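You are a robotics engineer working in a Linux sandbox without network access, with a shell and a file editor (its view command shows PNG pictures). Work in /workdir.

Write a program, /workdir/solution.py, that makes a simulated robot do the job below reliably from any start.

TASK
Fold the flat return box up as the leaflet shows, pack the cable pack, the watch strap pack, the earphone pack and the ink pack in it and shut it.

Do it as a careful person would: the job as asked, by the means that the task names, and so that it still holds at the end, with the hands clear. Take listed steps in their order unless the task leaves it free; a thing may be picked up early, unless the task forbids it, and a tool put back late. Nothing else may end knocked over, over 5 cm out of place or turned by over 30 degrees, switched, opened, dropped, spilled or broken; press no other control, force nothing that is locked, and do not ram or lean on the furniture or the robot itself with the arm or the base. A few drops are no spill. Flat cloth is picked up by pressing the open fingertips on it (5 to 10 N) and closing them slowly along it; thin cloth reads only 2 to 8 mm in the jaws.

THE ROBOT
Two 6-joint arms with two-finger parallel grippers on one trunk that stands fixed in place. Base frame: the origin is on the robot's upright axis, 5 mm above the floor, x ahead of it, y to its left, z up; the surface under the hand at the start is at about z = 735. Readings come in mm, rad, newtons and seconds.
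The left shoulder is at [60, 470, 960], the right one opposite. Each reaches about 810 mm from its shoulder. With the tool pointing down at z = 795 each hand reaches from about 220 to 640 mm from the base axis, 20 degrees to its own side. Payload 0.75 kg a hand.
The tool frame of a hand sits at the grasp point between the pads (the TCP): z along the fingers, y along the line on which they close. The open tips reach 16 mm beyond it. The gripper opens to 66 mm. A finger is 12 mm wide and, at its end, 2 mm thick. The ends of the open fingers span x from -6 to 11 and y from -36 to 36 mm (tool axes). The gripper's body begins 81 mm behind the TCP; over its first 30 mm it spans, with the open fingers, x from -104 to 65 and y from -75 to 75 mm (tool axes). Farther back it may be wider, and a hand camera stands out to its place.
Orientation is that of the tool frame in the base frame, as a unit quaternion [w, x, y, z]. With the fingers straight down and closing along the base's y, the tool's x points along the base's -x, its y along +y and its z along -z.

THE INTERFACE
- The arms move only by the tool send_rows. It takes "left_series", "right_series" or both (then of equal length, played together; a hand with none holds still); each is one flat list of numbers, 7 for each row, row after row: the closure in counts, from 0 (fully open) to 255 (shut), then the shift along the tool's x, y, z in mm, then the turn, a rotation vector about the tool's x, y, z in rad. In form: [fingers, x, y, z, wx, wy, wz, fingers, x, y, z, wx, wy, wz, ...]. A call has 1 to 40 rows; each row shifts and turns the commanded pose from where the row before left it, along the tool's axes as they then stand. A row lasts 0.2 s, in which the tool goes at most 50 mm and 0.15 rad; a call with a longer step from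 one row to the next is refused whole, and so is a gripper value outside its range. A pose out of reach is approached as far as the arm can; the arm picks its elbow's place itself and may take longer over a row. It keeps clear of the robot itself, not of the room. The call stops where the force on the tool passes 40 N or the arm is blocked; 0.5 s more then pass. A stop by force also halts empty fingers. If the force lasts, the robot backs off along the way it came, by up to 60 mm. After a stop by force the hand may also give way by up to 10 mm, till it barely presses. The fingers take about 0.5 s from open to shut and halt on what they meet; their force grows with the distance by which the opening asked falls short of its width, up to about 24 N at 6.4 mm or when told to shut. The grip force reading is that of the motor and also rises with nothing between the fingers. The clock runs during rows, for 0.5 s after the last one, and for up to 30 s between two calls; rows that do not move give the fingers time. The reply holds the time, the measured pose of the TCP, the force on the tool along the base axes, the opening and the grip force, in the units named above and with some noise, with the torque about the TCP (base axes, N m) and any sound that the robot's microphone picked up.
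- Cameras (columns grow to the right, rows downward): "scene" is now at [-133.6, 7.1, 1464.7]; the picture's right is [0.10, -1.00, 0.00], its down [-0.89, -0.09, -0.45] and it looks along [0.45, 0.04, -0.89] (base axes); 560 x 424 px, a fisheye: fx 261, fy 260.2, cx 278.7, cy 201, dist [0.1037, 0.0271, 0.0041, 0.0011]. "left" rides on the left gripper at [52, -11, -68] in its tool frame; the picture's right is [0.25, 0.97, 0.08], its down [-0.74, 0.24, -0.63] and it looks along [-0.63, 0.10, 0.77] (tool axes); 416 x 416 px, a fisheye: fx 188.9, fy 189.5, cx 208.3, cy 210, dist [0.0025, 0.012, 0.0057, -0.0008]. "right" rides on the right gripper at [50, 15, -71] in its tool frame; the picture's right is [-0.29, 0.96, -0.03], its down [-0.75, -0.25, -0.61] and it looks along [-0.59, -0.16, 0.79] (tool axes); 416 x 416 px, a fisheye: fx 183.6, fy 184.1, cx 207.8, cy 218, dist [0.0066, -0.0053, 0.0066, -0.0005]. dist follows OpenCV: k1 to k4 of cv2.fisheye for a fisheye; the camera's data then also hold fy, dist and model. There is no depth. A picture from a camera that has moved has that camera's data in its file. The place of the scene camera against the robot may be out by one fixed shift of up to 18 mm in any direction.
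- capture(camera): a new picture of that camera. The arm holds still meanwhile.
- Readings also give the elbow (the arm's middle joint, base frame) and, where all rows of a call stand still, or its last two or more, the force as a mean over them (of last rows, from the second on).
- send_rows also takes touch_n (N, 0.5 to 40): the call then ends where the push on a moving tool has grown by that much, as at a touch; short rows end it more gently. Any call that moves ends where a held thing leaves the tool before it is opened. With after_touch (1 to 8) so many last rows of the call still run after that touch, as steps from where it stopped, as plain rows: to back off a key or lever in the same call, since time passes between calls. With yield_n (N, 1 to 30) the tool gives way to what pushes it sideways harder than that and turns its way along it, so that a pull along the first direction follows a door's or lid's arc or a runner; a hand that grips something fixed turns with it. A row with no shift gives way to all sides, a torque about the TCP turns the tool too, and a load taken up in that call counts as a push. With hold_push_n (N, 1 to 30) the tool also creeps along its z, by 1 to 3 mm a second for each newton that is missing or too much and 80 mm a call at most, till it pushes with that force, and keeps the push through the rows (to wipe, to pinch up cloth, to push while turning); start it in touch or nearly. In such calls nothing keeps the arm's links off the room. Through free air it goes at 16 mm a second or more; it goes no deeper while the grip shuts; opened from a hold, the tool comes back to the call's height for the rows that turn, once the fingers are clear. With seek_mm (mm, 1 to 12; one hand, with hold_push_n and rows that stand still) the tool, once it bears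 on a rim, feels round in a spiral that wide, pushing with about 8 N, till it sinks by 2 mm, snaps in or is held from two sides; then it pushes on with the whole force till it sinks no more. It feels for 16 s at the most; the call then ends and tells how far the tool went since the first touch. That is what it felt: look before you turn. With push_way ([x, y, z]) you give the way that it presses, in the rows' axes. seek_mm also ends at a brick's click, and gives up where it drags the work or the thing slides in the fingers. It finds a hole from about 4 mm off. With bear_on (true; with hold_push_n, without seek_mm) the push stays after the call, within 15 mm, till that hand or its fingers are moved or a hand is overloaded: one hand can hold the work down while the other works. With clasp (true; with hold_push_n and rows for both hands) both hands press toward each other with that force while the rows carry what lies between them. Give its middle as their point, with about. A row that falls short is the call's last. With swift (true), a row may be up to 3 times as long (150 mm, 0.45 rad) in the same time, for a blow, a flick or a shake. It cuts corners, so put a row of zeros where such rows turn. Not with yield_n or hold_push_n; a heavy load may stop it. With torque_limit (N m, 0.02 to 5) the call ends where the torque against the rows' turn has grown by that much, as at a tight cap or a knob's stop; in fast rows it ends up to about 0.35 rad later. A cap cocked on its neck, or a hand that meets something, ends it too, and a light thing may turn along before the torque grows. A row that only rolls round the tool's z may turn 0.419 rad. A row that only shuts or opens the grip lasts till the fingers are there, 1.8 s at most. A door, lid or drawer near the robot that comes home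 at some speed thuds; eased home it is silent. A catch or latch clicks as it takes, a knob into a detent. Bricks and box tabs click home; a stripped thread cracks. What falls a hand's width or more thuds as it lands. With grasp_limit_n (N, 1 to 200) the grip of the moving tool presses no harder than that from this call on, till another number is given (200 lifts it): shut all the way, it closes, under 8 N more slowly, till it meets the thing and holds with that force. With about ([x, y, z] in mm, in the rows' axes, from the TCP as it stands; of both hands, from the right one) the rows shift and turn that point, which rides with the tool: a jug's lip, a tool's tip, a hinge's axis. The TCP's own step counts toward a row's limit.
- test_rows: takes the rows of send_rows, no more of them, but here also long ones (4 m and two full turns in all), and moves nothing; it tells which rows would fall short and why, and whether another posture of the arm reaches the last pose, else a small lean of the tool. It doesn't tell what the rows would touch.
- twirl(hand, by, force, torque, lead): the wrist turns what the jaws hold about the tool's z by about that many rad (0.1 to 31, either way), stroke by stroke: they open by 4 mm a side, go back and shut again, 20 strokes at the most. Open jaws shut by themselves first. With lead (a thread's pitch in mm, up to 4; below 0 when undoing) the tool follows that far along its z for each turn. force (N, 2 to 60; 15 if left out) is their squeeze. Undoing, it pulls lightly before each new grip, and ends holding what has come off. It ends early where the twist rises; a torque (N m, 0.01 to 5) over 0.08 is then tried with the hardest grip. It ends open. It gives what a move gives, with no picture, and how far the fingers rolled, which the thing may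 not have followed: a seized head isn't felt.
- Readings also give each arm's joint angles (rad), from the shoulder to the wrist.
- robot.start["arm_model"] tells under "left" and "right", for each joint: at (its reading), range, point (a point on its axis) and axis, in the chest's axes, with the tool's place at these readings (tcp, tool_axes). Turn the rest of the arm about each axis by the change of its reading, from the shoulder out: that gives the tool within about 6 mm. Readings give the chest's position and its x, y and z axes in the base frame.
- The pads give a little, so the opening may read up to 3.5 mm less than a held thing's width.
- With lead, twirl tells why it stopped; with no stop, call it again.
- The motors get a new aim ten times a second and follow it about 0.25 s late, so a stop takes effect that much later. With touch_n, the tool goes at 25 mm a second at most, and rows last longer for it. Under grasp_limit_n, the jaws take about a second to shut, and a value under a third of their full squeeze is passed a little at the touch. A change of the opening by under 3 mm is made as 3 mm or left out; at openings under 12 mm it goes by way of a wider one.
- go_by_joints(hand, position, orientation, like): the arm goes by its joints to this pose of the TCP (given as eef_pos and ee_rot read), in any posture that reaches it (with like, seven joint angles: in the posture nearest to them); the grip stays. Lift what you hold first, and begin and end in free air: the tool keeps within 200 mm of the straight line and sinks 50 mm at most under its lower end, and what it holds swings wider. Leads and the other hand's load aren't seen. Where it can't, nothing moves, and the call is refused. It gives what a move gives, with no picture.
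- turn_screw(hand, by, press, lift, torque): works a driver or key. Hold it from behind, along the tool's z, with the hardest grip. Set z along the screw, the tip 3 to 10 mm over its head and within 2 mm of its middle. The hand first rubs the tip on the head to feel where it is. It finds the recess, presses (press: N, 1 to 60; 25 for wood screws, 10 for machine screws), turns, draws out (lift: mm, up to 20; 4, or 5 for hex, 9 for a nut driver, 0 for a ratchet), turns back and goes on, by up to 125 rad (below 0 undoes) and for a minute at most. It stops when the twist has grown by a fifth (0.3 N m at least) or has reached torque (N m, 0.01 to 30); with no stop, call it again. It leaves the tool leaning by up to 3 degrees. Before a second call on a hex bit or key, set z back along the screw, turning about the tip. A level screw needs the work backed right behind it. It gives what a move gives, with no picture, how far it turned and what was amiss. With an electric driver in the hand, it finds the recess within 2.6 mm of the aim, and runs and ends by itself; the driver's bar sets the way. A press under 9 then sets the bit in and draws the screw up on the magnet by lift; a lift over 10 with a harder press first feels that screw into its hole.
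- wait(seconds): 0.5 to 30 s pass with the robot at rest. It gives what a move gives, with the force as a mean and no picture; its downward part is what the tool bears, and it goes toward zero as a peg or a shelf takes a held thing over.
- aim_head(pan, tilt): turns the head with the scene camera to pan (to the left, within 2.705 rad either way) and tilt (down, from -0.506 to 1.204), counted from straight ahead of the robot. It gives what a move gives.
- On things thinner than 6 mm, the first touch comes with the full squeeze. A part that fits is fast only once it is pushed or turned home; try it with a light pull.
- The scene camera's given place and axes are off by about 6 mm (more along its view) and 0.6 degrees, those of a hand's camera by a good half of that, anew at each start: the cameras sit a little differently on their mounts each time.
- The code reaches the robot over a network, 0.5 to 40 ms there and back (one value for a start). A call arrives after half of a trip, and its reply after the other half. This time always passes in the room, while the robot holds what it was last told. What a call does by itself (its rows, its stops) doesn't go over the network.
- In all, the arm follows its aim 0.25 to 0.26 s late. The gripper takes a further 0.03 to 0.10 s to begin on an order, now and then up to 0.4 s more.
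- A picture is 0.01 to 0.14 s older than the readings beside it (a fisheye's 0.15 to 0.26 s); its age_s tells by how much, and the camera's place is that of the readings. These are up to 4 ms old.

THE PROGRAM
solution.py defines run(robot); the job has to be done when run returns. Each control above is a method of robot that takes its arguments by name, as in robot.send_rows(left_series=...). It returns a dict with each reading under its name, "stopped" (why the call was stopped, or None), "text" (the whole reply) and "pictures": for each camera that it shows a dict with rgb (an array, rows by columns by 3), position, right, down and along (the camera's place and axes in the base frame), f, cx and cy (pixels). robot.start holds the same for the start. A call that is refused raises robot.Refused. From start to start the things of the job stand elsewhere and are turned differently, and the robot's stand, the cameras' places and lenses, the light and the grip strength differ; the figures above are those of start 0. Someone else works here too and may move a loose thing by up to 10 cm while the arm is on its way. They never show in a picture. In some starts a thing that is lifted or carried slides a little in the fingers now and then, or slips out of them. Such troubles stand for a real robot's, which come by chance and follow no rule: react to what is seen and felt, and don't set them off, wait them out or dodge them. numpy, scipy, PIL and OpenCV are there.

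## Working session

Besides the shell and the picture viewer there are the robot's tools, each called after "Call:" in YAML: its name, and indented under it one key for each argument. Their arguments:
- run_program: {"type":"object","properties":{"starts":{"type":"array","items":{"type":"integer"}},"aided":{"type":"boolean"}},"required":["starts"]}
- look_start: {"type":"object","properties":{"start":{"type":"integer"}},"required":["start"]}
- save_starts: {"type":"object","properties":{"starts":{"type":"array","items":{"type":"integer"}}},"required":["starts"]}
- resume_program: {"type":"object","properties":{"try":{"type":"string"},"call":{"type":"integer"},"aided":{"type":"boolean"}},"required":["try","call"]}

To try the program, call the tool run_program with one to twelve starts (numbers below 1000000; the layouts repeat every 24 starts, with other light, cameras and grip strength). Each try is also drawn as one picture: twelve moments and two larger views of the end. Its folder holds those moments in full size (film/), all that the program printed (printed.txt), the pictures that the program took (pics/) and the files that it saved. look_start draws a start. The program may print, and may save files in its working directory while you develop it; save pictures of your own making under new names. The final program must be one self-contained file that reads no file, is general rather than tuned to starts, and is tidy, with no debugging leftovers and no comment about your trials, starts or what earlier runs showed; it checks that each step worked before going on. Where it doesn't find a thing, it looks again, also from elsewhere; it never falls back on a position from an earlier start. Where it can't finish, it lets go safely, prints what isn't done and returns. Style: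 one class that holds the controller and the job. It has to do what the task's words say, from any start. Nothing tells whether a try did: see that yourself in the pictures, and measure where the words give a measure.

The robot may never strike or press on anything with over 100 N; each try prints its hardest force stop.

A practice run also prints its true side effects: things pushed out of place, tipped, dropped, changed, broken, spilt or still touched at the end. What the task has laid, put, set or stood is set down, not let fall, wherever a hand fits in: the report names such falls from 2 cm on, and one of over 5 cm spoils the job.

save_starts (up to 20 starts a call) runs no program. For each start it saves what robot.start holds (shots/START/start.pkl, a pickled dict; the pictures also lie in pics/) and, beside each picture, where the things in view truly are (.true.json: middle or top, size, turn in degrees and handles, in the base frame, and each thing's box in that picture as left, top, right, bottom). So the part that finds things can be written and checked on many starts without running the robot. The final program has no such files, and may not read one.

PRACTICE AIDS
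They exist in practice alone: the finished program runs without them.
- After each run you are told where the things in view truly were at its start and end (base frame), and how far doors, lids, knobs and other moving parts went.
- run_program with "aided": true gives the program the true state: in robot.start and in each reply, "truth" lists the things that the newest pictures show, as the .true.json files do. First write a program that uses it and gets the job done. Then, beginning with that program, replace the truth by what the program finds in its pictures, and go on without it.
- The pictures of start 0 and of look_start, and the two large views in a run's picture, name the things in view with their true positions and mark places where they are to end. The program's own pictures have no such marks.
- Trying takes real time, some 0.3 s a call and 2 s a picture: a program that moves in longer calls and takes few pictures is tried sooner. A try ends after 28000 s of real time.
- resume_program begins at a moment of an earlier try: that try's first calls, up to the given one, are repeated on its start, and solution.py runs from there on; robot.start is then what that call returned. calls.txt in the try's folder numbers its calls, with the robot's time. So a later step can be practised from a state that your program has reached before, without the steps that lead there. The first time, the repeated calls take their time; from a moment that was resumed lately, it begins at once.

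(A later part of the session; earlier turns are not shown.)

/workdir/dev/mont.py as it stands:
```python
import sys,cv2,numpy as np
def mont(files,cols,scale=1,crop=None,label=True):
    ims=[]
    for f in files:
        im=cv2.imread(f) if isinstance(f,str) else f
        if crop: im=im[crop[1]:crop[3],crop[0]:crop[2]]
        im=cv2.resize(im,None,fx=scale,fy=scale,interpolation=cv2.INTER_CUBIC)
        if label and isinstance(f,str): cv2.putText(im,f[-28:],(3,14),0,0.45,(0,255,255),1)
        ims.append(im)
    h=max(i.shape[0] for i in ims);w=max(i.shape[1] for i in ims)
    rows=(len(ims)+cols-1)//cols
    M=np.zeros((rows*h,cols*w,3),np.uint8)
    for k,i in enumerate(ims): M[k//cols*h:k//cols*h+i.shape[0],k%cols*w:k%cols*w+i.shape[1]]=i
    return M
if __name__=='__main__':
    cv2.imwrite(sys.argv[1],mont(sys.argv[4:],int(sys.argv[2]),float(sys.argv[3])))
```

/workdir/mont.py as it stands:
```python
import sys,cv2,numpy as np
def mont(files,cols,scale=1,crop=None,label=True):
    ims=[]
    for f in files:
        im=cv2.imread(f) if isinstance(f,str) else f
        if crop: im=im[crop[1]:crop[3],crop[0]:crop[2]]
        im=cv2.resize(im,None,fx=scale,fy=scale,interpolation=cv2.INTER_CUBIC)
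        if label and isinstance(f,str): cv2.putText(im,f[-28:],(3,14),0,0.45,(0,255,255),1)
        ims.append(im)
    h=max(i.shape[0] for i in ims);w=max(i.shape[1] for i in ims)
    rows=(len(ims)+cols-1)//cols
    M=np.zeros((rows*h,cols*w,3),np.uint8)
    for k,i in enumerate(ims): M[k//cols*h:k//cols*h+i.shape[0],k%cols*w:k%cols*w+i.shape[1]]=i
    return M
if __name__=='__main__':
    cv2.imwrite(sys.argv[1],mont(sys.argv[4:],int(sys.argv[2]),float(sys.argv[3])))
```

View /workdir/v/a.png

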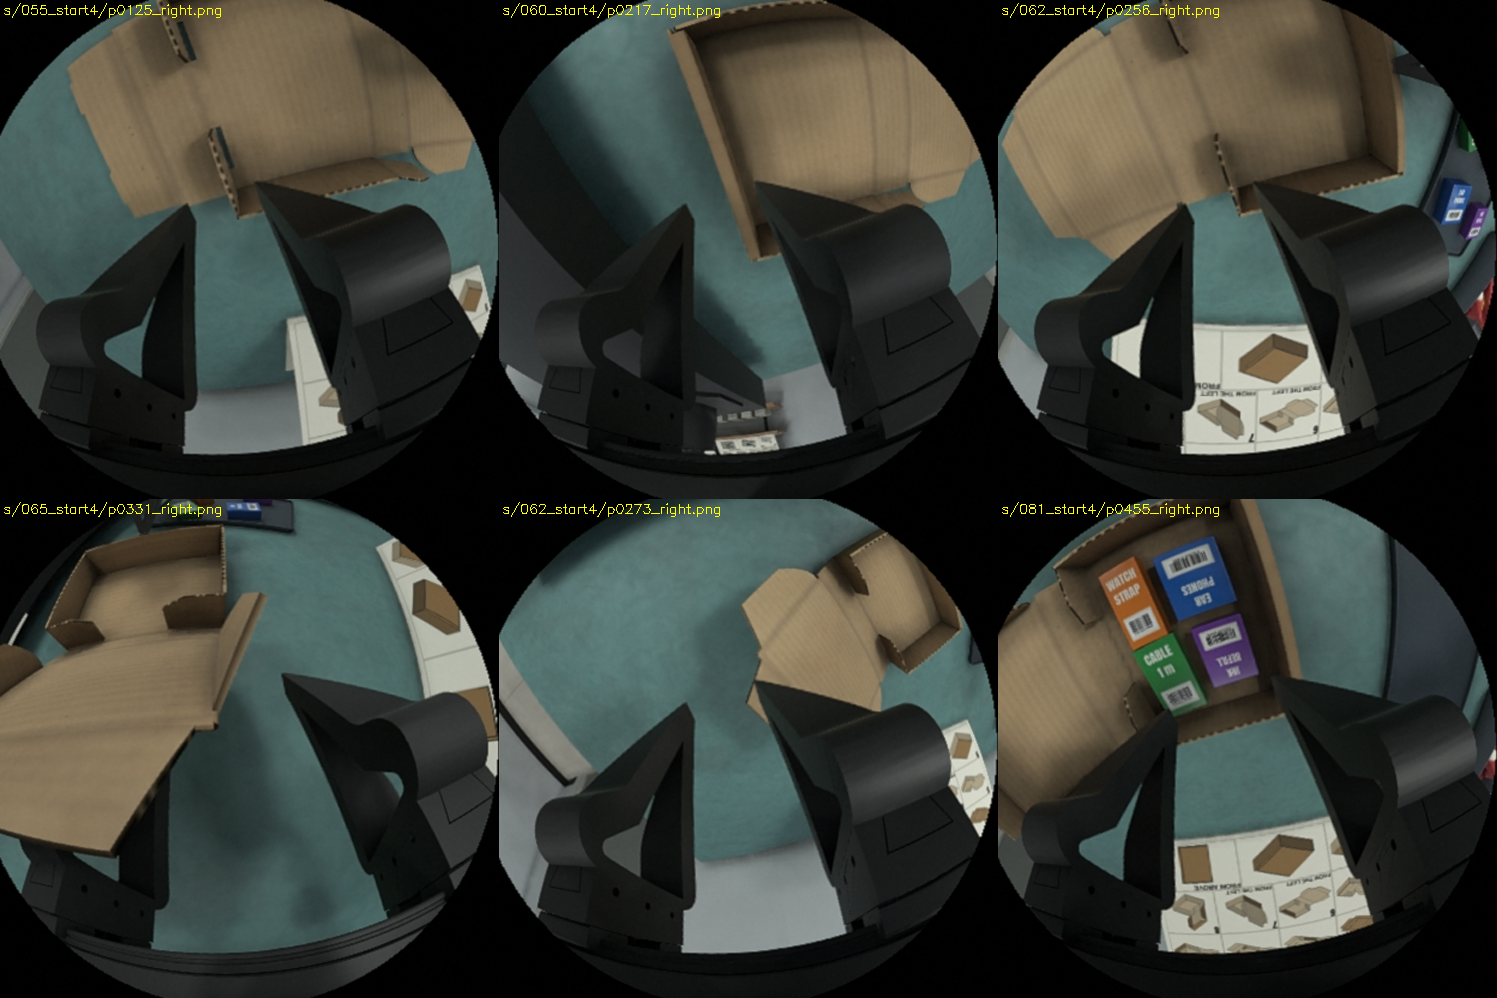

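```bash
cd /workdir && ls . src dev && cat build.sh last.sh && cat src/0_head.py
```

```text
.:
build.sh
cal.pkl
cal4.pkl
dev
geo.py
last.sh
mont.py
mosaic.npy
pics
runs
shots
solution.py
src
start0
t1.py
t10.py
t11.py
t2.py
t3.py
t4.py
t5.py
t6.py
t7.py
t8.py
t9.py
truth.py
v

dev:
__pycache__
ex.py
flatfit.py
geo.py
kin.py
mont.py
plot.py
rb.py
rb0.py
sol.py

src:
0_head.py
1_arms.py
2_sight.py
#!/bin/bash
cd /workdir; cat src/[0-9]*.py > dev/sol.py
#!/bin/bash
d=$(ls -dt /workdir/runs/*/ | head -1); echo $d; sed 's/\.0\b//g; s/None/-/g; s/\([0-9]\)\.\([] ]\)/\1\2/g; s/,//g' $d/out.txt | tr -s ' '; python3 /workdir/mont.py /workdir/v/a.png ${1:-4} ${2:-1.1} $d/p0*.png 2>/dev/null
"""Folds the flat return box, puts the four packs in it and shuts it.

Lengths are mm, forces N, joint angles rad and all other angles degrees.
The box frame lies under the middle of the base: x to the right side, y to the lid, z up.
"""
import re
from collections import namedtuple

import cv2
import numpy as np
from scipy.ndimage import map_coordinates
from scipy.spatial.transform import Rotation

RIGHT, LEFT, SCENE = "right", "left", "scene"
HANDS = (RIGHT, LEFT)
MIRROR = {RIGHT: 1, LEFT: -1}
EX, EY, UP = np.eye(3)
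ZERO = np.zeros(3)

# The gripper: fingertips beyond the TCP, widest opening, and points of its body from the fingertips.
TIP, WIDE = 16.0, 66.0
BODY = np.array([(0, 0, 0), (0, 0, -50), (-104, 20, -105), (-104, -20, -105), (70, 0, -90),
                 (0, 75, -97), (0, -75, -97), (0, 0, -150), (0, 0, -216)], float)
JOINTS = [0, 1, 3, 4, 5, 6]
STIFFNESS = np.array([70, 320, 227, 25, 130, 10.0])  # N m / rad
FRICTION = np.array([2.5, 9.5, 9.5, 5, 3, 3.5]) / 1000  # rad by which a joint trails its command

# What a hand is to do: the point between its fingertips, its axes, its opening and its push.
Aim = namedtuple("Aim", "tip axes gap force", defaults=(ZERO,))
Panel = namedtuple("Panel", "parent hinge out outline")

CARD = 3.0
SIDE_X, WALL_Y, EAR_Y, LID_X = 86.5, 69.0, 65.6, 82.2
WALL, WALL_TOP, LID = 45.2, 6.5, 127.8


def cut_blank():
    """The panels of the flat blank, each after the panel that it is hinged on."""
    def whole(half):
        return half + [(-x, y) for x, y in half[::-1]]

    panels = {
        "base": (None, (0, 0), (0, 1), whole([(86.5, -69), (86.5, 69)])),
        "front wall": ("base", (0, -69), (0, -1), whole([(87.7, -114.2), (87.7, -69)])),
        "wall top": ("front wall", (0, -114.2), (0, -1), whole([(83.5, -120.7), (83.5, -114.2)])),
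        "inner wall": ("wall top", (0, -120.7), (0, -1), whole(
            [(31, -165.3), (33, -168.3), (62, -168.3), (64, -165.3), (80.5, -165.3), (83.2, -120.7)])),
        "back wall": ("base", (0, 69), (0, 1), whole([(86.5, 69), (86.5, 114.2)])),
        "lid": ("back wall", (0, 114.2), (0, 1), whole([(82.2, 114.2), (82.2, 242)])),
        "flap": ("lid", (0, 242), (0, 1), whole([(77.5, 242), (65.3, 279)])),
    }
    pairs = {
        "side": ("base", (86.5, 0), (1, 0), [(86.5, -65.6), (131.5, -65.6), (131.5, 65.6), (86.5, 65.6)]),
        "front ear": ("side", (110, -65.6), (0, -1),
                      [(89.3, -65.6), (89.3, -125.4), (120.3, -125.4), (129.6, -106), (129.7, -65.6)]),
        "back ear": ("side", (110, 65.6), (0, 1),
                     [(129.7, 65.6), (129.6, 98.5), (120.3, 118.3), (89.3, 118.3), (89.3, 65.6)]),
        "wing": ("lid", (82.2, 180), (1, 0), [(82.2, 120), (90, 123), (97, 127.5), (103, 134),
                                              (111.3, 146), (119, 161), (119, 221), (82.2, 235.5)]),
    }
    for name, (parent, hinge, out, outline) in pairs.items():
        for side, sign in MIRROR.items():
            flip = np.array([sign, 1])
            panels[f"{side} {name}"] = (f"{side} side" if parent == "side" else parent,
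                                        hinge * flip, out * flip, (outline * flip)[::sign])
    return {name: Panel(parent, np.r_[hinge, CARD / 2], np.r_[out, 0.0], np.array(outline, float))
            for name, (parent, hinge, out, outline) in panels.items()}


PANELS = cut_blank()
NAMES = list(PANELS)

# The estimate that all pictures refine. For an arm: joint offsets, shift and tilt of its base,
# shift and turn of its camera. Then the scene camera's shift and turn, the box and its folds.
SLOTS = {RIGHT: slice(0, 17), LEFT: slice(17, 34), SCENE: slice(34, 40)}
BOX_X, BOX_Y, BOX_Z, BOX_YAW = range(40, 44)
FOLD = {name: 44 + i for i, name in enumerate(NAMES[1:])}
ARM_DOUBT = [.03, .02, .02, .06, .04, .06, 5, 5, 2, .008, .008, 2.5, 2.5, 2.5, .004, .004, .004]
FIRST_DOUBT = 2 * ARM_DOUBT + [10] * 3 + [.008] * 3 + [30, 30, 15, 10] + [.2] * len(FOLD)


def vec(*values):
    return np.array(values, float)


def norm(v):
    return np.linalg.norm(v, axis=-1)


def unit(v):
    return v / (norm(v)[..., None] + 1e-12)


def sin(angle):
    return np.sin(np.radians(angle))


def cos(angle):
    return np.cos(np.radians(angle))


def bearing(x, y):
    return np.degrees(np.arctan2(y, x))


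def wrap(angle, period=360):
    return (angle + period / 2) % period - period / 2


def rotation(vector):
    return cv2.Rodrigues(np.asarray(vector, float))[0]


def rotation_vector(matrix):
    return Rotation.from_matrix(matrix).as_rotvec()


def turn(axis, angle):
    return rotation(axis * np.radians(angle))


def tool(along, closing):
    """Tool axes from the way that the fingers point and the line on which they close."""
    z = unit(along)
    y = unit(closing - z * (z @ closing))
    return np.c_[np.cross(y, z), y, z]


def leaning(closing, lean=ZERO):
    """Tool axes with the fingers down and the gripper leaning along `lean` by its length in degrees."""
    return tool(-unit(lean) * sin(norm(lean)) - UP * cos(norm(lean)), closing)


def project(picture, points):
    """Pixels of points that are given in the axes of a fisheye camera."""
    radius = np.hypot(points[..., 0], points[..., 1]) + 1e-9
    angle = np.arctan2(radius, points[..., 2])
    scale = angle * np.polyval([*picture["dist"][::-1], 1], angle ** 2) / radius
    return points[..., :2] * scale[..., None] * (picture["f"], picture["fy"]) + (picture["cx"], picture["cy"])


def sample(image, pixels):
    return map_coordinates(image, [pixels[..., 1], pixels[..., 0]], order=1)


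def require(condition, complaint):
    if not condition:
        raise RuntimeError(complaint)


class BoxPacker:
    """The controller of both arms, what the cameras know of the box, and the job."""

    def __init__(self, robot):
        self.robot = robot
        self.reply = robot.start
        self.state = np.zeros(len(FIRST_DOUBT))
        self.doubt = np.diag(np.square(FIRST_DOUBT))
        self.measure_arms()
        self.trace_outlines()
        self.lead = {hand: np.zeros((2, 6)) for hand in HANDS}
        self.way = {hand: np.zeros(6) for hand in HANDS}
        self.wanted = {hand: self.joints(hand) for hand in HANDS}
        self.aim = {hand: Aim(*self.pose(hand), WIDE) for hand in HANDS}
        self.command = {hand: self.reading(hand) for hand in HANDS}
```

```bash
cd /workdir && cat src/1_arms.py
```

```text
    # ---------------------------------------------------------------- kinematics

    def measure_arms(self):
        models = self.reply["arm_model"]
        self.shoulder = {hand: np.add(models[hand]["point"][1], self.reply["chest position"]) for hand in HANDS}
        model = models[RIGHT]
        upper, fore, hand = np.diff([model["point"][i] for i in (1, 3, 5)] + [model["tcp"]], axis=0)
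        self.links = norm(upper), norm(fore), norm(hand) + TIP
        self.crank = np.arccos(unit(upper)[2]) - model["at"][1]
        self.limits = np.array(model["range"])[JOINTS]

    def chain(self, hand, q):
        """Fingertip, tool axes, and a point and the axis of each joint, for an arm without errors."""
        sign = MIRROR[hand]
        plane = rotation(UP * sign * q[0])
        fore = plane @ rotation(EY * (q[1] + q[2])) @ rotation(UP * sign * q[3])
        axes = fore @ rotation(EY * q[4]) @ rotation(UP * sign * q[5])
        shoulder = self.shoulder[hand]
        elbow = shoulder + self.links[0] * plane @ vec(np.sin(q[1] + self.crank), 0, np.cos(q[1] + self.crank))
        wrist = elbow + self.links[1] * fore[:, 2]
        return (wrist + self.links[2] * axes[:, 2], axes, np.array([shoulder, shoulder, elbow, wrist, wrist, wrist]),
                np.array([sign * UP, plane[:, 1], plane[:, 1], sign * fore[:, 2], fore[:, 1], sign * axes[:, 2]]))

    def forward(self, hand, q, errors):
        """Where the fingertips and the tool axes truly are at these joint readings."""
        tip, axes = self.chain(hand, q + errors[:6])[:2]
        tilt = rotation([*errors[9:11], 0])
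        return self.shoulder[hand] + errors[6:9] + tilt @ (tip - self.shoulder[hand]), tilt @ axes

    def inverse(self, hand, aim):
        """The joint readings at which the hand truly meets an aim; out of reach, the arm is straight."""
        errors, sign = self.state[SLOTS[hand]], MIRROR[hand]
        upper, fore, length = self.links
        tilt = rotation([*errors[9:11], 0])
        axes = tilt.T @ aim.axes
        wrist = tilt.T @ (aim.tip - self.shoulder[hand] - errors[6:9]) - length * axes[:, 2]
        swing = np.arctan2(wrist[1], wrist[0])
        bend = np.arccos(np.clip((wrist @ wrist - upper ** 2 - fore ** 2) / (2 * upper * fore), -1, 1))
        pitch = np.arccos(unit(wrist)[2]) - np.arctan2(fore * np.sin(bend), upper + fore * np.cos(bend))
        rest = (rotation(UP * swing) @ rotation(EY * (pitch + bend))).T @ axes
        return vec(sign * swing, pitch - self.crank, bend + self.crank, sign * np.arctan2(rest[1, 2], rest[0, 2]),
                   np.arccos(np.clip(rest[2, 2], -1, 1)), sign * np.arctan2(rest[2, 1], -rest[2, 0])) - errors[:6]

    def reading(self, hand):
        w, x, y, z = self.reply[f"{hand}_ee_rot"]
        axes = Rotation.from_quat([x, y, z, w]).as_matrix()
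        return Aim(self.reply[f"{hand}_eef_pos"] + TIP * axes[:, 2], axes, self.gap(hand))

    def gap(self, hand):
        return self.reply[f"{hand}_finger_gap"]

    def joints(self, hand):
        """The joint readings, refined by the finer reading of the tool's place."""
        q = np.array(self.reply[f"{hand}_joint angles"])[JOINTS]
        tip, axes, points, ways = self.chain(hand, q)
        tcp = tip - TIP * axes[:, 2]
        slope = np.cross(ways, tcp - points)
        return q + np.linalg.solve(slope @ slope.T + 180 ** 2 * np.eye(6), slope @ (self.reply[f"{hand}_eef_pos"] - tcp))

    def pose(self, hand):
        return self.forward(hand, self.joints(hand), self.state[SLOTS[hand]])

    def ease(self, hand, aims):
        """How freely an arm passes through some aims; below zero it doesn't."""
        q = np.unwrap([self.inverse(hand, aim) for aim in aims], axis=0)
        body = np.array([aim.tip + BODY @ aim.axes.T for aim in aims])
        other = self.aim[LEFT if hand == RIGHT else RIGHT]
        apart = norm(body[:, :, None] - (other.tip + BODY @ other.axes.T))
        margins = [self.limits[:, 1] - q - .03, q - self.limits[:, 0] - .03, (q[:, 2] - .45) / 2, q[:, 4] - .25,
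                   (norm(body[:, -1, :2] - self.shoulder[hand][:2]) - 170) / 200,
                   np.maximum(body[..., 0] - 165, body[..., 2] - 865) / 150, (apart - 60) / 300]
        return min(.3, *(np.min(margin) for margin in margins)) - .005 * np.abs(q[:, 5]).max()

    def easiest(self, hand, aims_of, options=(1, -1)):
        """The option whose aims the arm passes most freely; by default, one of the gripper's two ways round."""
        scores = [self.ease(hand, aims_of(option)) for option in options]
        require(max(scores) > -.1, f"the {hand} arm doesn't reach there")
        return options[int(np.argmax(scores))]

    # ---------------------------------------------------------------- motion

    def call(self, control, **arguments):
        reply = getattr(self.robot, control)(**arguments)
        if "time_s" in reply:
            self.reply = reply
        return reply

    def compensate(self, hand, aim):
        """The command under which the soft joints come to rest at an aim and press with its force."""
        q = self.inverse(hand, aim)
        require(np.abs(q - self.wanted[hand]).max() < 1.2, f"the {hand} wrist would have to flip")
        tip, axes, points, ways = self.chain(hand, q)
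        torque = np.cross(ways, tip - points) @ aim.force / 1000
        masses = .81 * points[2] + .6 * points[3] + .6 * (tip - 116 * axes[:, 2]) - 2.01 * points[1]
        load = 9.81e-3 * norm(masses[:2]) - torque[1]
        back, ahead = self.lead[hand] + [-FRICTION, FRICTION]
        back[1] -= max(0, .0028 * load - FRICTION[1])
        self.way[hand] = np.clip(self.way[hand] + (q - self.wanted[hand]) / .001, -1, 1)
        self.wanted[hand], self.aim[hand] = q, aim
        lead = back + (ahead - back) * (self.way[hand] + 1) / 2
        return Aim(*self.chain(hand, q + torque / STIFFNESS + lead)[:2], aim.gap)

    @staticmethod
    def steps_needed(start, end, step, swing):
        angle = norm(rotation_vector(start.axes.T @ end.axes))
        return int(max(norm(end.tip - start.tip) / step, angle / swing, norm(end.force - start.force) / 8.5)) + 1

    @staticmethod
    def between(start, end, count):
        swing = rotation_vector(start.axes.T @ end.axes)
        return [Aim(start.tip + (end.tip - start.tip) * part, start.axes @ rotation(swing * part),
                    start.gap + (end.gap - start.gap) * part, start.force + (end.force - start.force) * part)
                for part in np.arange(1, count + 1) / count]

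    def line(self, hand, aims, step=8):
        """A row of aims, at most `step` apart, from the hand's last aim through the given ones."""
        path = [self.aim[hand]]
        for aim in aims:
            path += self.between(path[-1], aim, self.steps_needed(path[-1], aim, step, .11))
        return path[1:]

    def series(self, hand, commands):
        numbers = []
        for new in commands:
            old, self.command[hand] = self.command[hand], new
            shift = old.axes.T @ (new.tip - old.tip - TIP * (new.axes - old.axes)[:, 2])
            numbers += [np.clip(255 * (1 - new.gap / WIDE), 0, 255), *shift, *rotation_vector(old.axes.T @ new.axes)]
        return [float(number) for number in numbers]

    def play(self, paths, holding=False, pressing=False, **options):
        """Plays a path of aims for one hand or both.

        Card that gives way in the jaws stops a call like a lost load, so the path is taken up again,
        unless the hand was `holding` something and is now empty. Only `pressing` may end by force.
        """
        count = max(map(len, paths.values()))
        todo = {hand: [self.compensate(hand, aim) for aim in path + path[-1:] * (count - len(path))]
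                for hand, path in paths.items()}
        stops = 0
        while stops < 8 and all(todo.values()):
            rows = {hand: [self.command[hand]] for hand in todo}
            for commands in zip(*todo.values()):
                pairs = list(zip(rows.values(), commands))
                parts = max(self.steps_needed(done[-1], new, 46, .148) for done, new in pairs)
                for done, new in pairs:
                    done += self.between(done[-1], new, parts)
            reply = self.call("send_rows", **options,
                              **{f"{hand}_series": self.series(hand, rows[hand][1:41]) for hand in rows})
            if not reply["stopped"]:
                todo = {hand: rows[hand][41:] for hand in rows}
                continue
            stops += 1
            row = re.search(r"in row (\d+)", reply["text"])
            todo = {hand: done[int(row[1]) + 1 if row else 41:] or done[-1:] for hand, done in rows.items()}
            todo = {hand: todo.get(hand, [self.command[hand]] * max(map(len, todo.values()))) for hand in HANDS}
            self.command = {hand: self.reading(hand)._replace(gap=todo[hand][0].gap) for hand in HANDS}
            gave_way = "left the tool" in reply["text"]
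            if not gave_way or holding and min(map(self.gap, paths)) < holding:
                for hand in paths:
                    self.wanted[hand], self.aim[hand] = self.joints(hand), Aim(*self.pose(hand), todo[hand][0].gap)
                require(pressing, "it slipped from the fingers" if gave_way else "a hand ran into something")
                return
        for hand in paths:
            require(norm(self.pose(hand)[0] - self.aim[hand].tip) < 30, f"the {hand} hand fell short of its aim")

    def go(self, hand, *aims, step=8, rest=0, **options):
        path = self.line(hand, aims, step)
        self.play({hand: path + path[-1:] * rest}, **options)

    def shifted(self, hand, shift):
        aim = self.aim[hand]
        return Aim(aim.tip + shift, aim.axes, aim.gap)

    def grip(self, hand, gap, **options):
        self.go(hand, self.aim[hand]._replace(gap=gap), rest=1, **options)
        return self.gap(hand)

    def settle(self, hand, tolerance=1.0):
        """In free air: learns by how much the joints trail their commands, and makes up for it."""
        for _ in range(2):
            if norm(self.pose(hand)[0] - self.aim[hand].tip) < tolerance:
                return
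            short = np.clip(self.wanted[hand] - self.joints(hand), -.015, .015)
            way = self.way[hand]
            self.lead[hand] += (.65 + .15 * np.outer((-1, 1), np.sign(way))) * short * (np.abs(way) > .9)
            self.lead[hand] = np.clip(self.lead[hand], -.02, .02)
            self.way[hand] = np.where(np.abs(short) > .001, np.sign(short), way)
            self.go(hand, self.aim[hand])

    def travel(self, hand, aim, height=None):
        """Rises above the box, swings across by the joints and comes straight down on an aim."""
        start = self.shifted(hand, ZERO)
        level = self.state[BOX_Z] + (height or max(90, self.box_height() + 45))
        first, last = (end._replace(tip=vec(*end.tip[:2], max(end.tip[2], level))) for end in (start, aim))
        path = self.line(hand, [start, self.shifted(hand, 4 * UP), first], 25) if start.tip[2] < level else [start]
        q0, q1 = self.inverse(hand, first), self.inverse(hand, last)
        for q in np.linspace(q0, q1, int(np.max(np.abs(q1 - q0) / [.07, .07, .09, .1, .1, .13])) + 2)[1:]:
            tip, axes = self.forward(hand, q, self.state[SLOTS[hand]])
            path.append(Aim(vec(*tip[:2], max(tip[2], level)), axes, aim.gap))
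        return path + self.between(last, aim, self.steps_needed(last, aim, 15, .11))

    def fly(self, hand, aim, height=None, **options):
        self.play({hand: self.travel(hand, aim, height)}, **options)
```

```bash
cd /workdir && cat src/2_sight.py; cat t11.py
```

```text
    # ---------------------------------------------------------------- the box in the pictures

    def trace_outlines(self):
        """Points along each panel's edges, their outward normals, and a map of the flat blank."""
        points, normals, owners, inner = [], [], [], []
        self.flat = np.zeros((len(NAMES), 1200, 600), np.uint8)
        for index, panel in enumerate(PANELS.values()):
            cv2.fillPoly(self.flat[index], [np.int32(np.round((panel.outline + (150, 300)) * 2))], 1)
            for a, b in zip(panel.outline, np.roll(panel.outline, -1, 0)):
                count = int(norm(b - a) / 5) + 1
                points += [vec(*(a + (b - a) * k / count), 0) for k in range(count)]
                normals += [unit(vec(b[1] - a[1], a[0] - b[0], 0))] * count
                owners += [index] * count
                inner += [k > 0 for k in range(count)]
        self.edge, self.outward, self.owner, self.mid_edge = map(np.array, (points, normals, owners, inner))
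        self.moved_by = np.eye(len(NAMES), dtype=bool)
        for index, name in enumerate(NAMES[1:], 1):
            self.moved_by[index] |= self.moved_by[NAMES.index(PANELS[name].parent)]

    @staticmethod
    def frames(state):
        """For each panel, the turn and shift that take it from the flat blank to where it is."""
        turns, shifts = [turn(UP, state[BOX_YAW])], [state[BOX_X:BOX_YAW]]
        for name, slot in FOLD.items():
            parent, hinge, out, _ = PANELS[name]
            fold, index = turn(vec(out[1], -out[0], 0), state[slot]), NAMES.index(parent)
            turns.append(turns[index] @ fold)
            shifts.append(shifts[index] + turns[index] @ (hinge - fold @ hinge))
        return np.array(turns), np.array(shifts)

    def outline(self, state, offset):
        turns, shifts = self.frames(state)
        return np.einsum("nij,nj->ni", turns[self.owner], self.edge + offset) + shifts[self.owner]

    def box_height(self):
        return self.outline(self.state, CARD * UP)[:, 2].max() - self.state[BOX_Z]

    def capture(self, camera):
        """A picture, with its pixels sorted into card, table and neither."""
        picture = dict(self.call("capture", camera=camera)["pictures"][camera], camera=camera)
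        left, _, right = np.linalg.svd(np.c_[picture["right"], picture["down"], picture["along"]])
        picture["mount"] = np.array(picture["position"]), left @ right
        if camera != SCENE:
            picture["joints"] = self.joints(camera)
            tip, axes = self.chain(camera, picture["joints"])[:2]
            picture["mount"] = axes.T @ (picture["position"] - tip), axes.T @ left @ right
        return self.sort_pixels(picture)

    @staticmethod
    def sort_pixels(picture):
        red, green, blue = cv2.split(cv2.GaussianBlur(picture["rgb"].astype(np.float32), (0, 0), .7) + 3)
        warmth, yellow = np.log(red / green), np.log(green / blue)
        cool, warm = (warmth < -.15) & (green > 55), (warmth > .08) & (warmth < .45) & (yellow > .12) & (red > 55)
        table_warmth, table_light = (np.median(warmth[cool]), np.median(green[cool])) if cool.any() else (-.3, 100)
        card_warmth = np.median(warmth[warm]) if warm.any() else .2
        share = (warmth - table_warmth) / (card_warmth - table_warmth)
        picture["table"] = np.float32((share < .33) & (green > .33 * table_light))
        picture["card"] = np.float32((share > .75) & (warmth < card_warmth + .25) & (yellow > .1) & (red > 22))
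        excess = green - red * np.exp(-card_warmth)
        picture["tableness"] = excess / (table_light * (1 - np.exp(table_warmth - card_warmth)))
        return picture

    def camera(self, picture, state):
        """Where a picture was truly taken from, and the camera's axes."""
        errors = state[SLOTS[picture["camera"]]]
        place, axes = picture["mount"][0] + errors[-6:-3], rotation(errors[-3:]) @ picture["mount"][1]
        if picture["camera"] == SCENE:
            return place, axes
        tip, tool_axes = self.forward(picture["camera"], picture["joints"], errors)
        return tip + tool_axes @ place, tool_axes @ axes

    def pixels(self, picture, points, state):
        place, axes = self.camera(picture, state)
        return project(picture, (points - place) @ axes)

    def silhouette(self, picture, state):
        corners = np.int32(8 * self.pixels(picture, self.outline(state, CARD / 2 * UP), state).clip(-2000, 2000))
        mask = np.zeros(picture["card"].shape, np.uint8)
        for index in range(len(NAMES)):
            cv2.fillPoly(mask, [corners[self.owner == index]], 1, shift=3)
        return mask

    def overlap(self, picture, state):
        """Card pixels less table pixels under the box's silhouette."""
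        mask = self.silhouette(picture, state) > 0
        return picture["card"][mask].sum() - picture["table"][mask].sum()

    def climb(self, pictures, state, spreads):
        """Searches some slots of the state for the best overlap, in ever smaller strides."""
        def score(trial):
            strain = sum(((trial[slot] - start[slot]) / spread) ** 2 for slot, spread in spreads.items())
            return sum(self.overlap(p, trial) * (3 if p["camera"] == SCENE else 1) for p in pictures) - 12 * strain

        start = state
        best = score(state)
        for stride in (2, 1, .5, .25):
            for _ in range(6):
                before = best
                for slot, spread in spreads.items():
                    for sign in (1, -1):
                        trial = state.copy()
                        trial[slot] += sign * stride * spread
                        value = score(trial)
                        if value > best:
                            best, state = value, trial
                            break
                if best == before:
                    break
        return state

    def hidden(self, place, points, state):
        """Whether the sight lines through some points meet the box."""
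        hit = np.zeros(len(points), bool)
        for flat, axes, shift in zip(self.flat, *self.frames(state)):
            eye, rays = (place - shift) @ axes, (points - place) @ axes
            for level in (0, CARD / 2, CARD):
                reach = (level - eye[2]) / (rays[:, 2] + 1e-9)
                x, y = np.int32(np.clip((eye[:2] + rays[:, :2] * reach[:, None] + (150, 300)) * 2 + .5, 0, (599, 1199))).T
                hit |= (flat[y, x] > 0) & (reach > 0)
        return hit

    def contour(self, picture, state):
        """The edge points on the silhouette: their panels, places, pixels, outward ways and slopes."""
        place, axes = self.camera(picture, state)
        turns = self.frames(state)[0][self.owner]
        middle = self.outline(state, CARD / 2 * UP)
        outward = np.einsum("nij,nj->ni", turns, self.outward)
        across = unit(np.cross(np.cross(turns[:, :, 2], outward), middle - place))
        across *= np.sign(np.sum(across * outward, 1))[:, None]
        points = middle + CARD / 2 * turns[:, :, 2] * np.sign(np.sum(across * turns[:, :, 2], 1))[:, None]
        pixel_size = norm(points - place)[:, None] / picture["f"]
        keep = self.mid_edge & (unit(points - place) @ axes[:, 2] > .35)
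        for clearance in (.7 + 0 * pixel_size, 3 * pixel_size):
            keep[keep] = ~self.hidden(place, (points + across * clearance)[keep], state)
        points, across = points[keep], across[keep]
        pixels = project(picture, (points - place) @ axes)
        along = project(picture, (points + np.cross(across, unit(points - place)) - place) @ axes) - pixels
        ways = unit(along[:, ::-1] * (1, -1))
        scale = np.sum((project(picture, (points + across - place) @ axes) - pixels) * ways, 1)[:, None]
        return self.owner[keep], points, pixels, ways * np.sign(scale), across * np.abs(scale)

    @staticmethod
    def find_edges(picture, pixels, ways, reach):
        """How far out from each pixel card gives way to table, and where it does so at all."""
        offsets = np.arange(-reach - 2.5, reach + 2.6, .5)
        lines = pixels[:, None] + offsets[:, None] * ways[:, None]
        card, table, level = (sample(picture[kind], lines) for kind in ("card", "table", "tableness"))
        rise = (level[:, 7:-3] - level[:, 3:-7]) * (card[:, :-10] > .5) * (table[:, 10:] > .5)
        best = np.argmax(rise / (1 + (offsets[5:-5] / reach) ** 2), 1)
        rows = np.arange(len(pixels))
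        weights = np.diff(level[rows[:, None], best[:, None] + np.arange(11)]).clip(1e-4) ** 2
        return offsets[best] + weights @ (np.arange(10) / 2 + .25) / weights.sum(1), rise[rows, best] > .12

    def sightings(self, picture, state, reach):
        """Misses of the silhouette in pixels, and their slopes by the state and by the camera's pose."""
        owners, points, pixels, ways, slopes = self.contour(picture, state)
        misses, found = self.find_edges(picture, pixels, ways, reach)
        owners, points, slopes = owners[found], points[found], slopes[found]
        place, axes = self.camera(picture, state)
        by_camera = -np.c_[slopes, np.cross(points - place, slopes)]
        by_state = np.zeros((len(points), len(state)))
        for slot in range(len(state))[SLOTS[picture["camera"]]]:
            new_place, new_axes = self.camera(picture, state + 1e-5 * np.eye(len(state))[slot])
            by_state[:, slot] = by_camera @ np.r_[new_place - place, rotation_vector(new_axes @ axes.T)] / 1e-5
        by_state[:, BOX_X:BOX_YAW] = slopes
        for index, (panel, axes, shift) in enumerate(zip(PANELS.values(), *self.frames(state))):
            axis = axes @ np.cross(panel.out, UP) if panel.parent else UP
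            swing = np.cross(points - shift - axes @ panel.hinge, slopes) @ np.radians(axis)
            by_state[:, BOX_YAW + index] = swing * self.moved_by[owners, index]
        return misses[found], by_state, by_camera * [.3, .3, .3, .0015, .0015, .0015]

    def refine(self, pictures, state):
        """An iterated Kalman update by the silhouette's edges; each picture's pose may be off a little."""
        size, extra = len(state), 6 * len(pictures)
        prior = np.eye(size + extra)
        prior[:size, :size] = np.linalg.inv(self.doubt)
        for reach in (12, 8, 5, 3, 3):
            misses, slopes = [], []
            for index, picture in enumerate(pictures):
                miss, by_state, by_pose = self.sightings(picture, state, reach)
                misses.append(miss)
                slopes.append(np.c_[by_state, np.kron(np.eye(len(pictures))[index], by_pose)])
            misses, slopes = np.concatenate(misses), np.concatenate(slopes)
            pull = prior @ np.r_[self.state - state, np.zeros(extra)]
            step = np.zeros(size + extra)
            for tolerance in .5 + .4 * reach * .65 ** np.arange(9):
                weighted = slopes.T / (1 + ((misses - slopes @ step) / tolerance) ** 2) ** 2 / .8 ** 2
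                step = np.linalg.solve(prior + weighted @ slopes, pull + weighted @ misses)
            state = state + step[:size]
        return state, np.linalg.inv(prior + weighted @ slopes)[:size, :size]

    def agreement(self, pictures, state):
        """How many points of the silhouette the pictures confirm, and how many they contradict."""
        confirmed = contradicted = 0
        for picture in pictures:
            pixels, ways = self.contour(picture, state)[2:4]
            misses, found = self.find_edges(picture, pixels, ways, 3)
            confirmed += np.sum(found & (np.abs(misses) < 1.5))
            inside, outside = pixels - 3 * ways, pixels + 3 * ways
            covered = sample(np.float32(self.silhouette(picture, state)), pixels - 5 * ways) > .9
            contradicted += np.sum(covered & (sample(picture["table"], inside) > .5)
                                   | (sample(picture["card"], outside) > .5))
        return confirmed, contradicted

import sys,pickle,time; sys.path.insert(0,'dev')
from sol import *; from mont import mont
np.set_printoptions(precision=2,suppress=True,linewidth=200)
class Fake:
    def capture(s,camera): return {'pictures':{camera:s.pic}}
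def overlay(c,p,state,sc=2):
    im=cv2.resize(p['rgb'][:,:,::-1].copy(),None,fx=sc,fy=sc,interpolation=cv2.INTER_CUBIC)
    o,P,px,w,sl=c.contour(p,state); m,f=c.find_edges(p,px,w,3)
    for a,mm,ff in zip(px,m,f): cv2.circle(im,tuple(np.int32((a+.5)*sc*8-4)),8,(0,255,0) if ff and abs(mm)<1 else (0,0,255) if ff else (255,0,255),-1,cv2.LINE_AA,3)
    return im
if __name__=='__main__':
  for run in('004_start4','004_start9'):
    L=pickle.load(open(f'runs/{run}/log.pkl','rb')); r=Fake(); r.start=L[0][1]; c=BoxPacker(r)
    b=[t for t in r.start['truth'] if t['name']=='flat return box'][0]; c.state[40:44]=*b['centre'],b['yaw']; c.state[40:44]+=(10,-10,6,2); print(b['centre'],b['yaw'])
    H=[];I=[];S=[]
    for l in L:
        if l[0]!='pic': continue
        c.reply=l[3]; r.pic=l[2]; t=time.time(); p=c.capture(l[1]); st=c.state; h=l[1]
        if h not in [x[0] for x in H]: st=c.climb([p],st,{40:15,41:15,43:4})
        st,D=c.refine([p],st); a=c.agreement([p],st); c.state,c.doubt=st,D; H.append((h,st.copy(),p)); S.append('%s%d/%d'%(h[0],*a))
    print(' '.join(S),round(time.time()-t,2)); print(c.state[:17]*([1000]*6+[1]*3+[1000]*2+[1]*3+[1000]*3),c.state[17:34]*([1000]*6+[1]*3+[1000]*2+[1]*3+[1000]*3),c.state[34:],sep='\n')
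    rng=np.random.default_rng(0)
    for h in HANDS:
        Q=[c.inverse(h,Aim(vec(rng.uniform(270,450),rng.uniform(-400,-80) if h==RIGHT else rng.uniform(-100,50),740),leaning(unit(rng.normal(size=3)*(1,1,0)),rng.normal(size=3)*(20,20,0)))) for _ in range(40)]
        T=lambda s:np.array([turn(UP,s[43]).T@(c.forward(h,q,s[SLOTS[h]])[0]-s[40:43]) for q in Q]); X=[x[1] for x in H if x[0]==h]
        print(h,[np.sqrt(((T(X[k])-T(c.state))**2).mean(0)).round(1) for k in(0,2,4,7,11,16)])
    pickle.dump((c.state,H),open(f'v/{run}.pkl','wb'))
  cv2.imwrite('v/a.png',mont([overlay(c,H[k][2],c.state) for k in(3,-1)],2))
```

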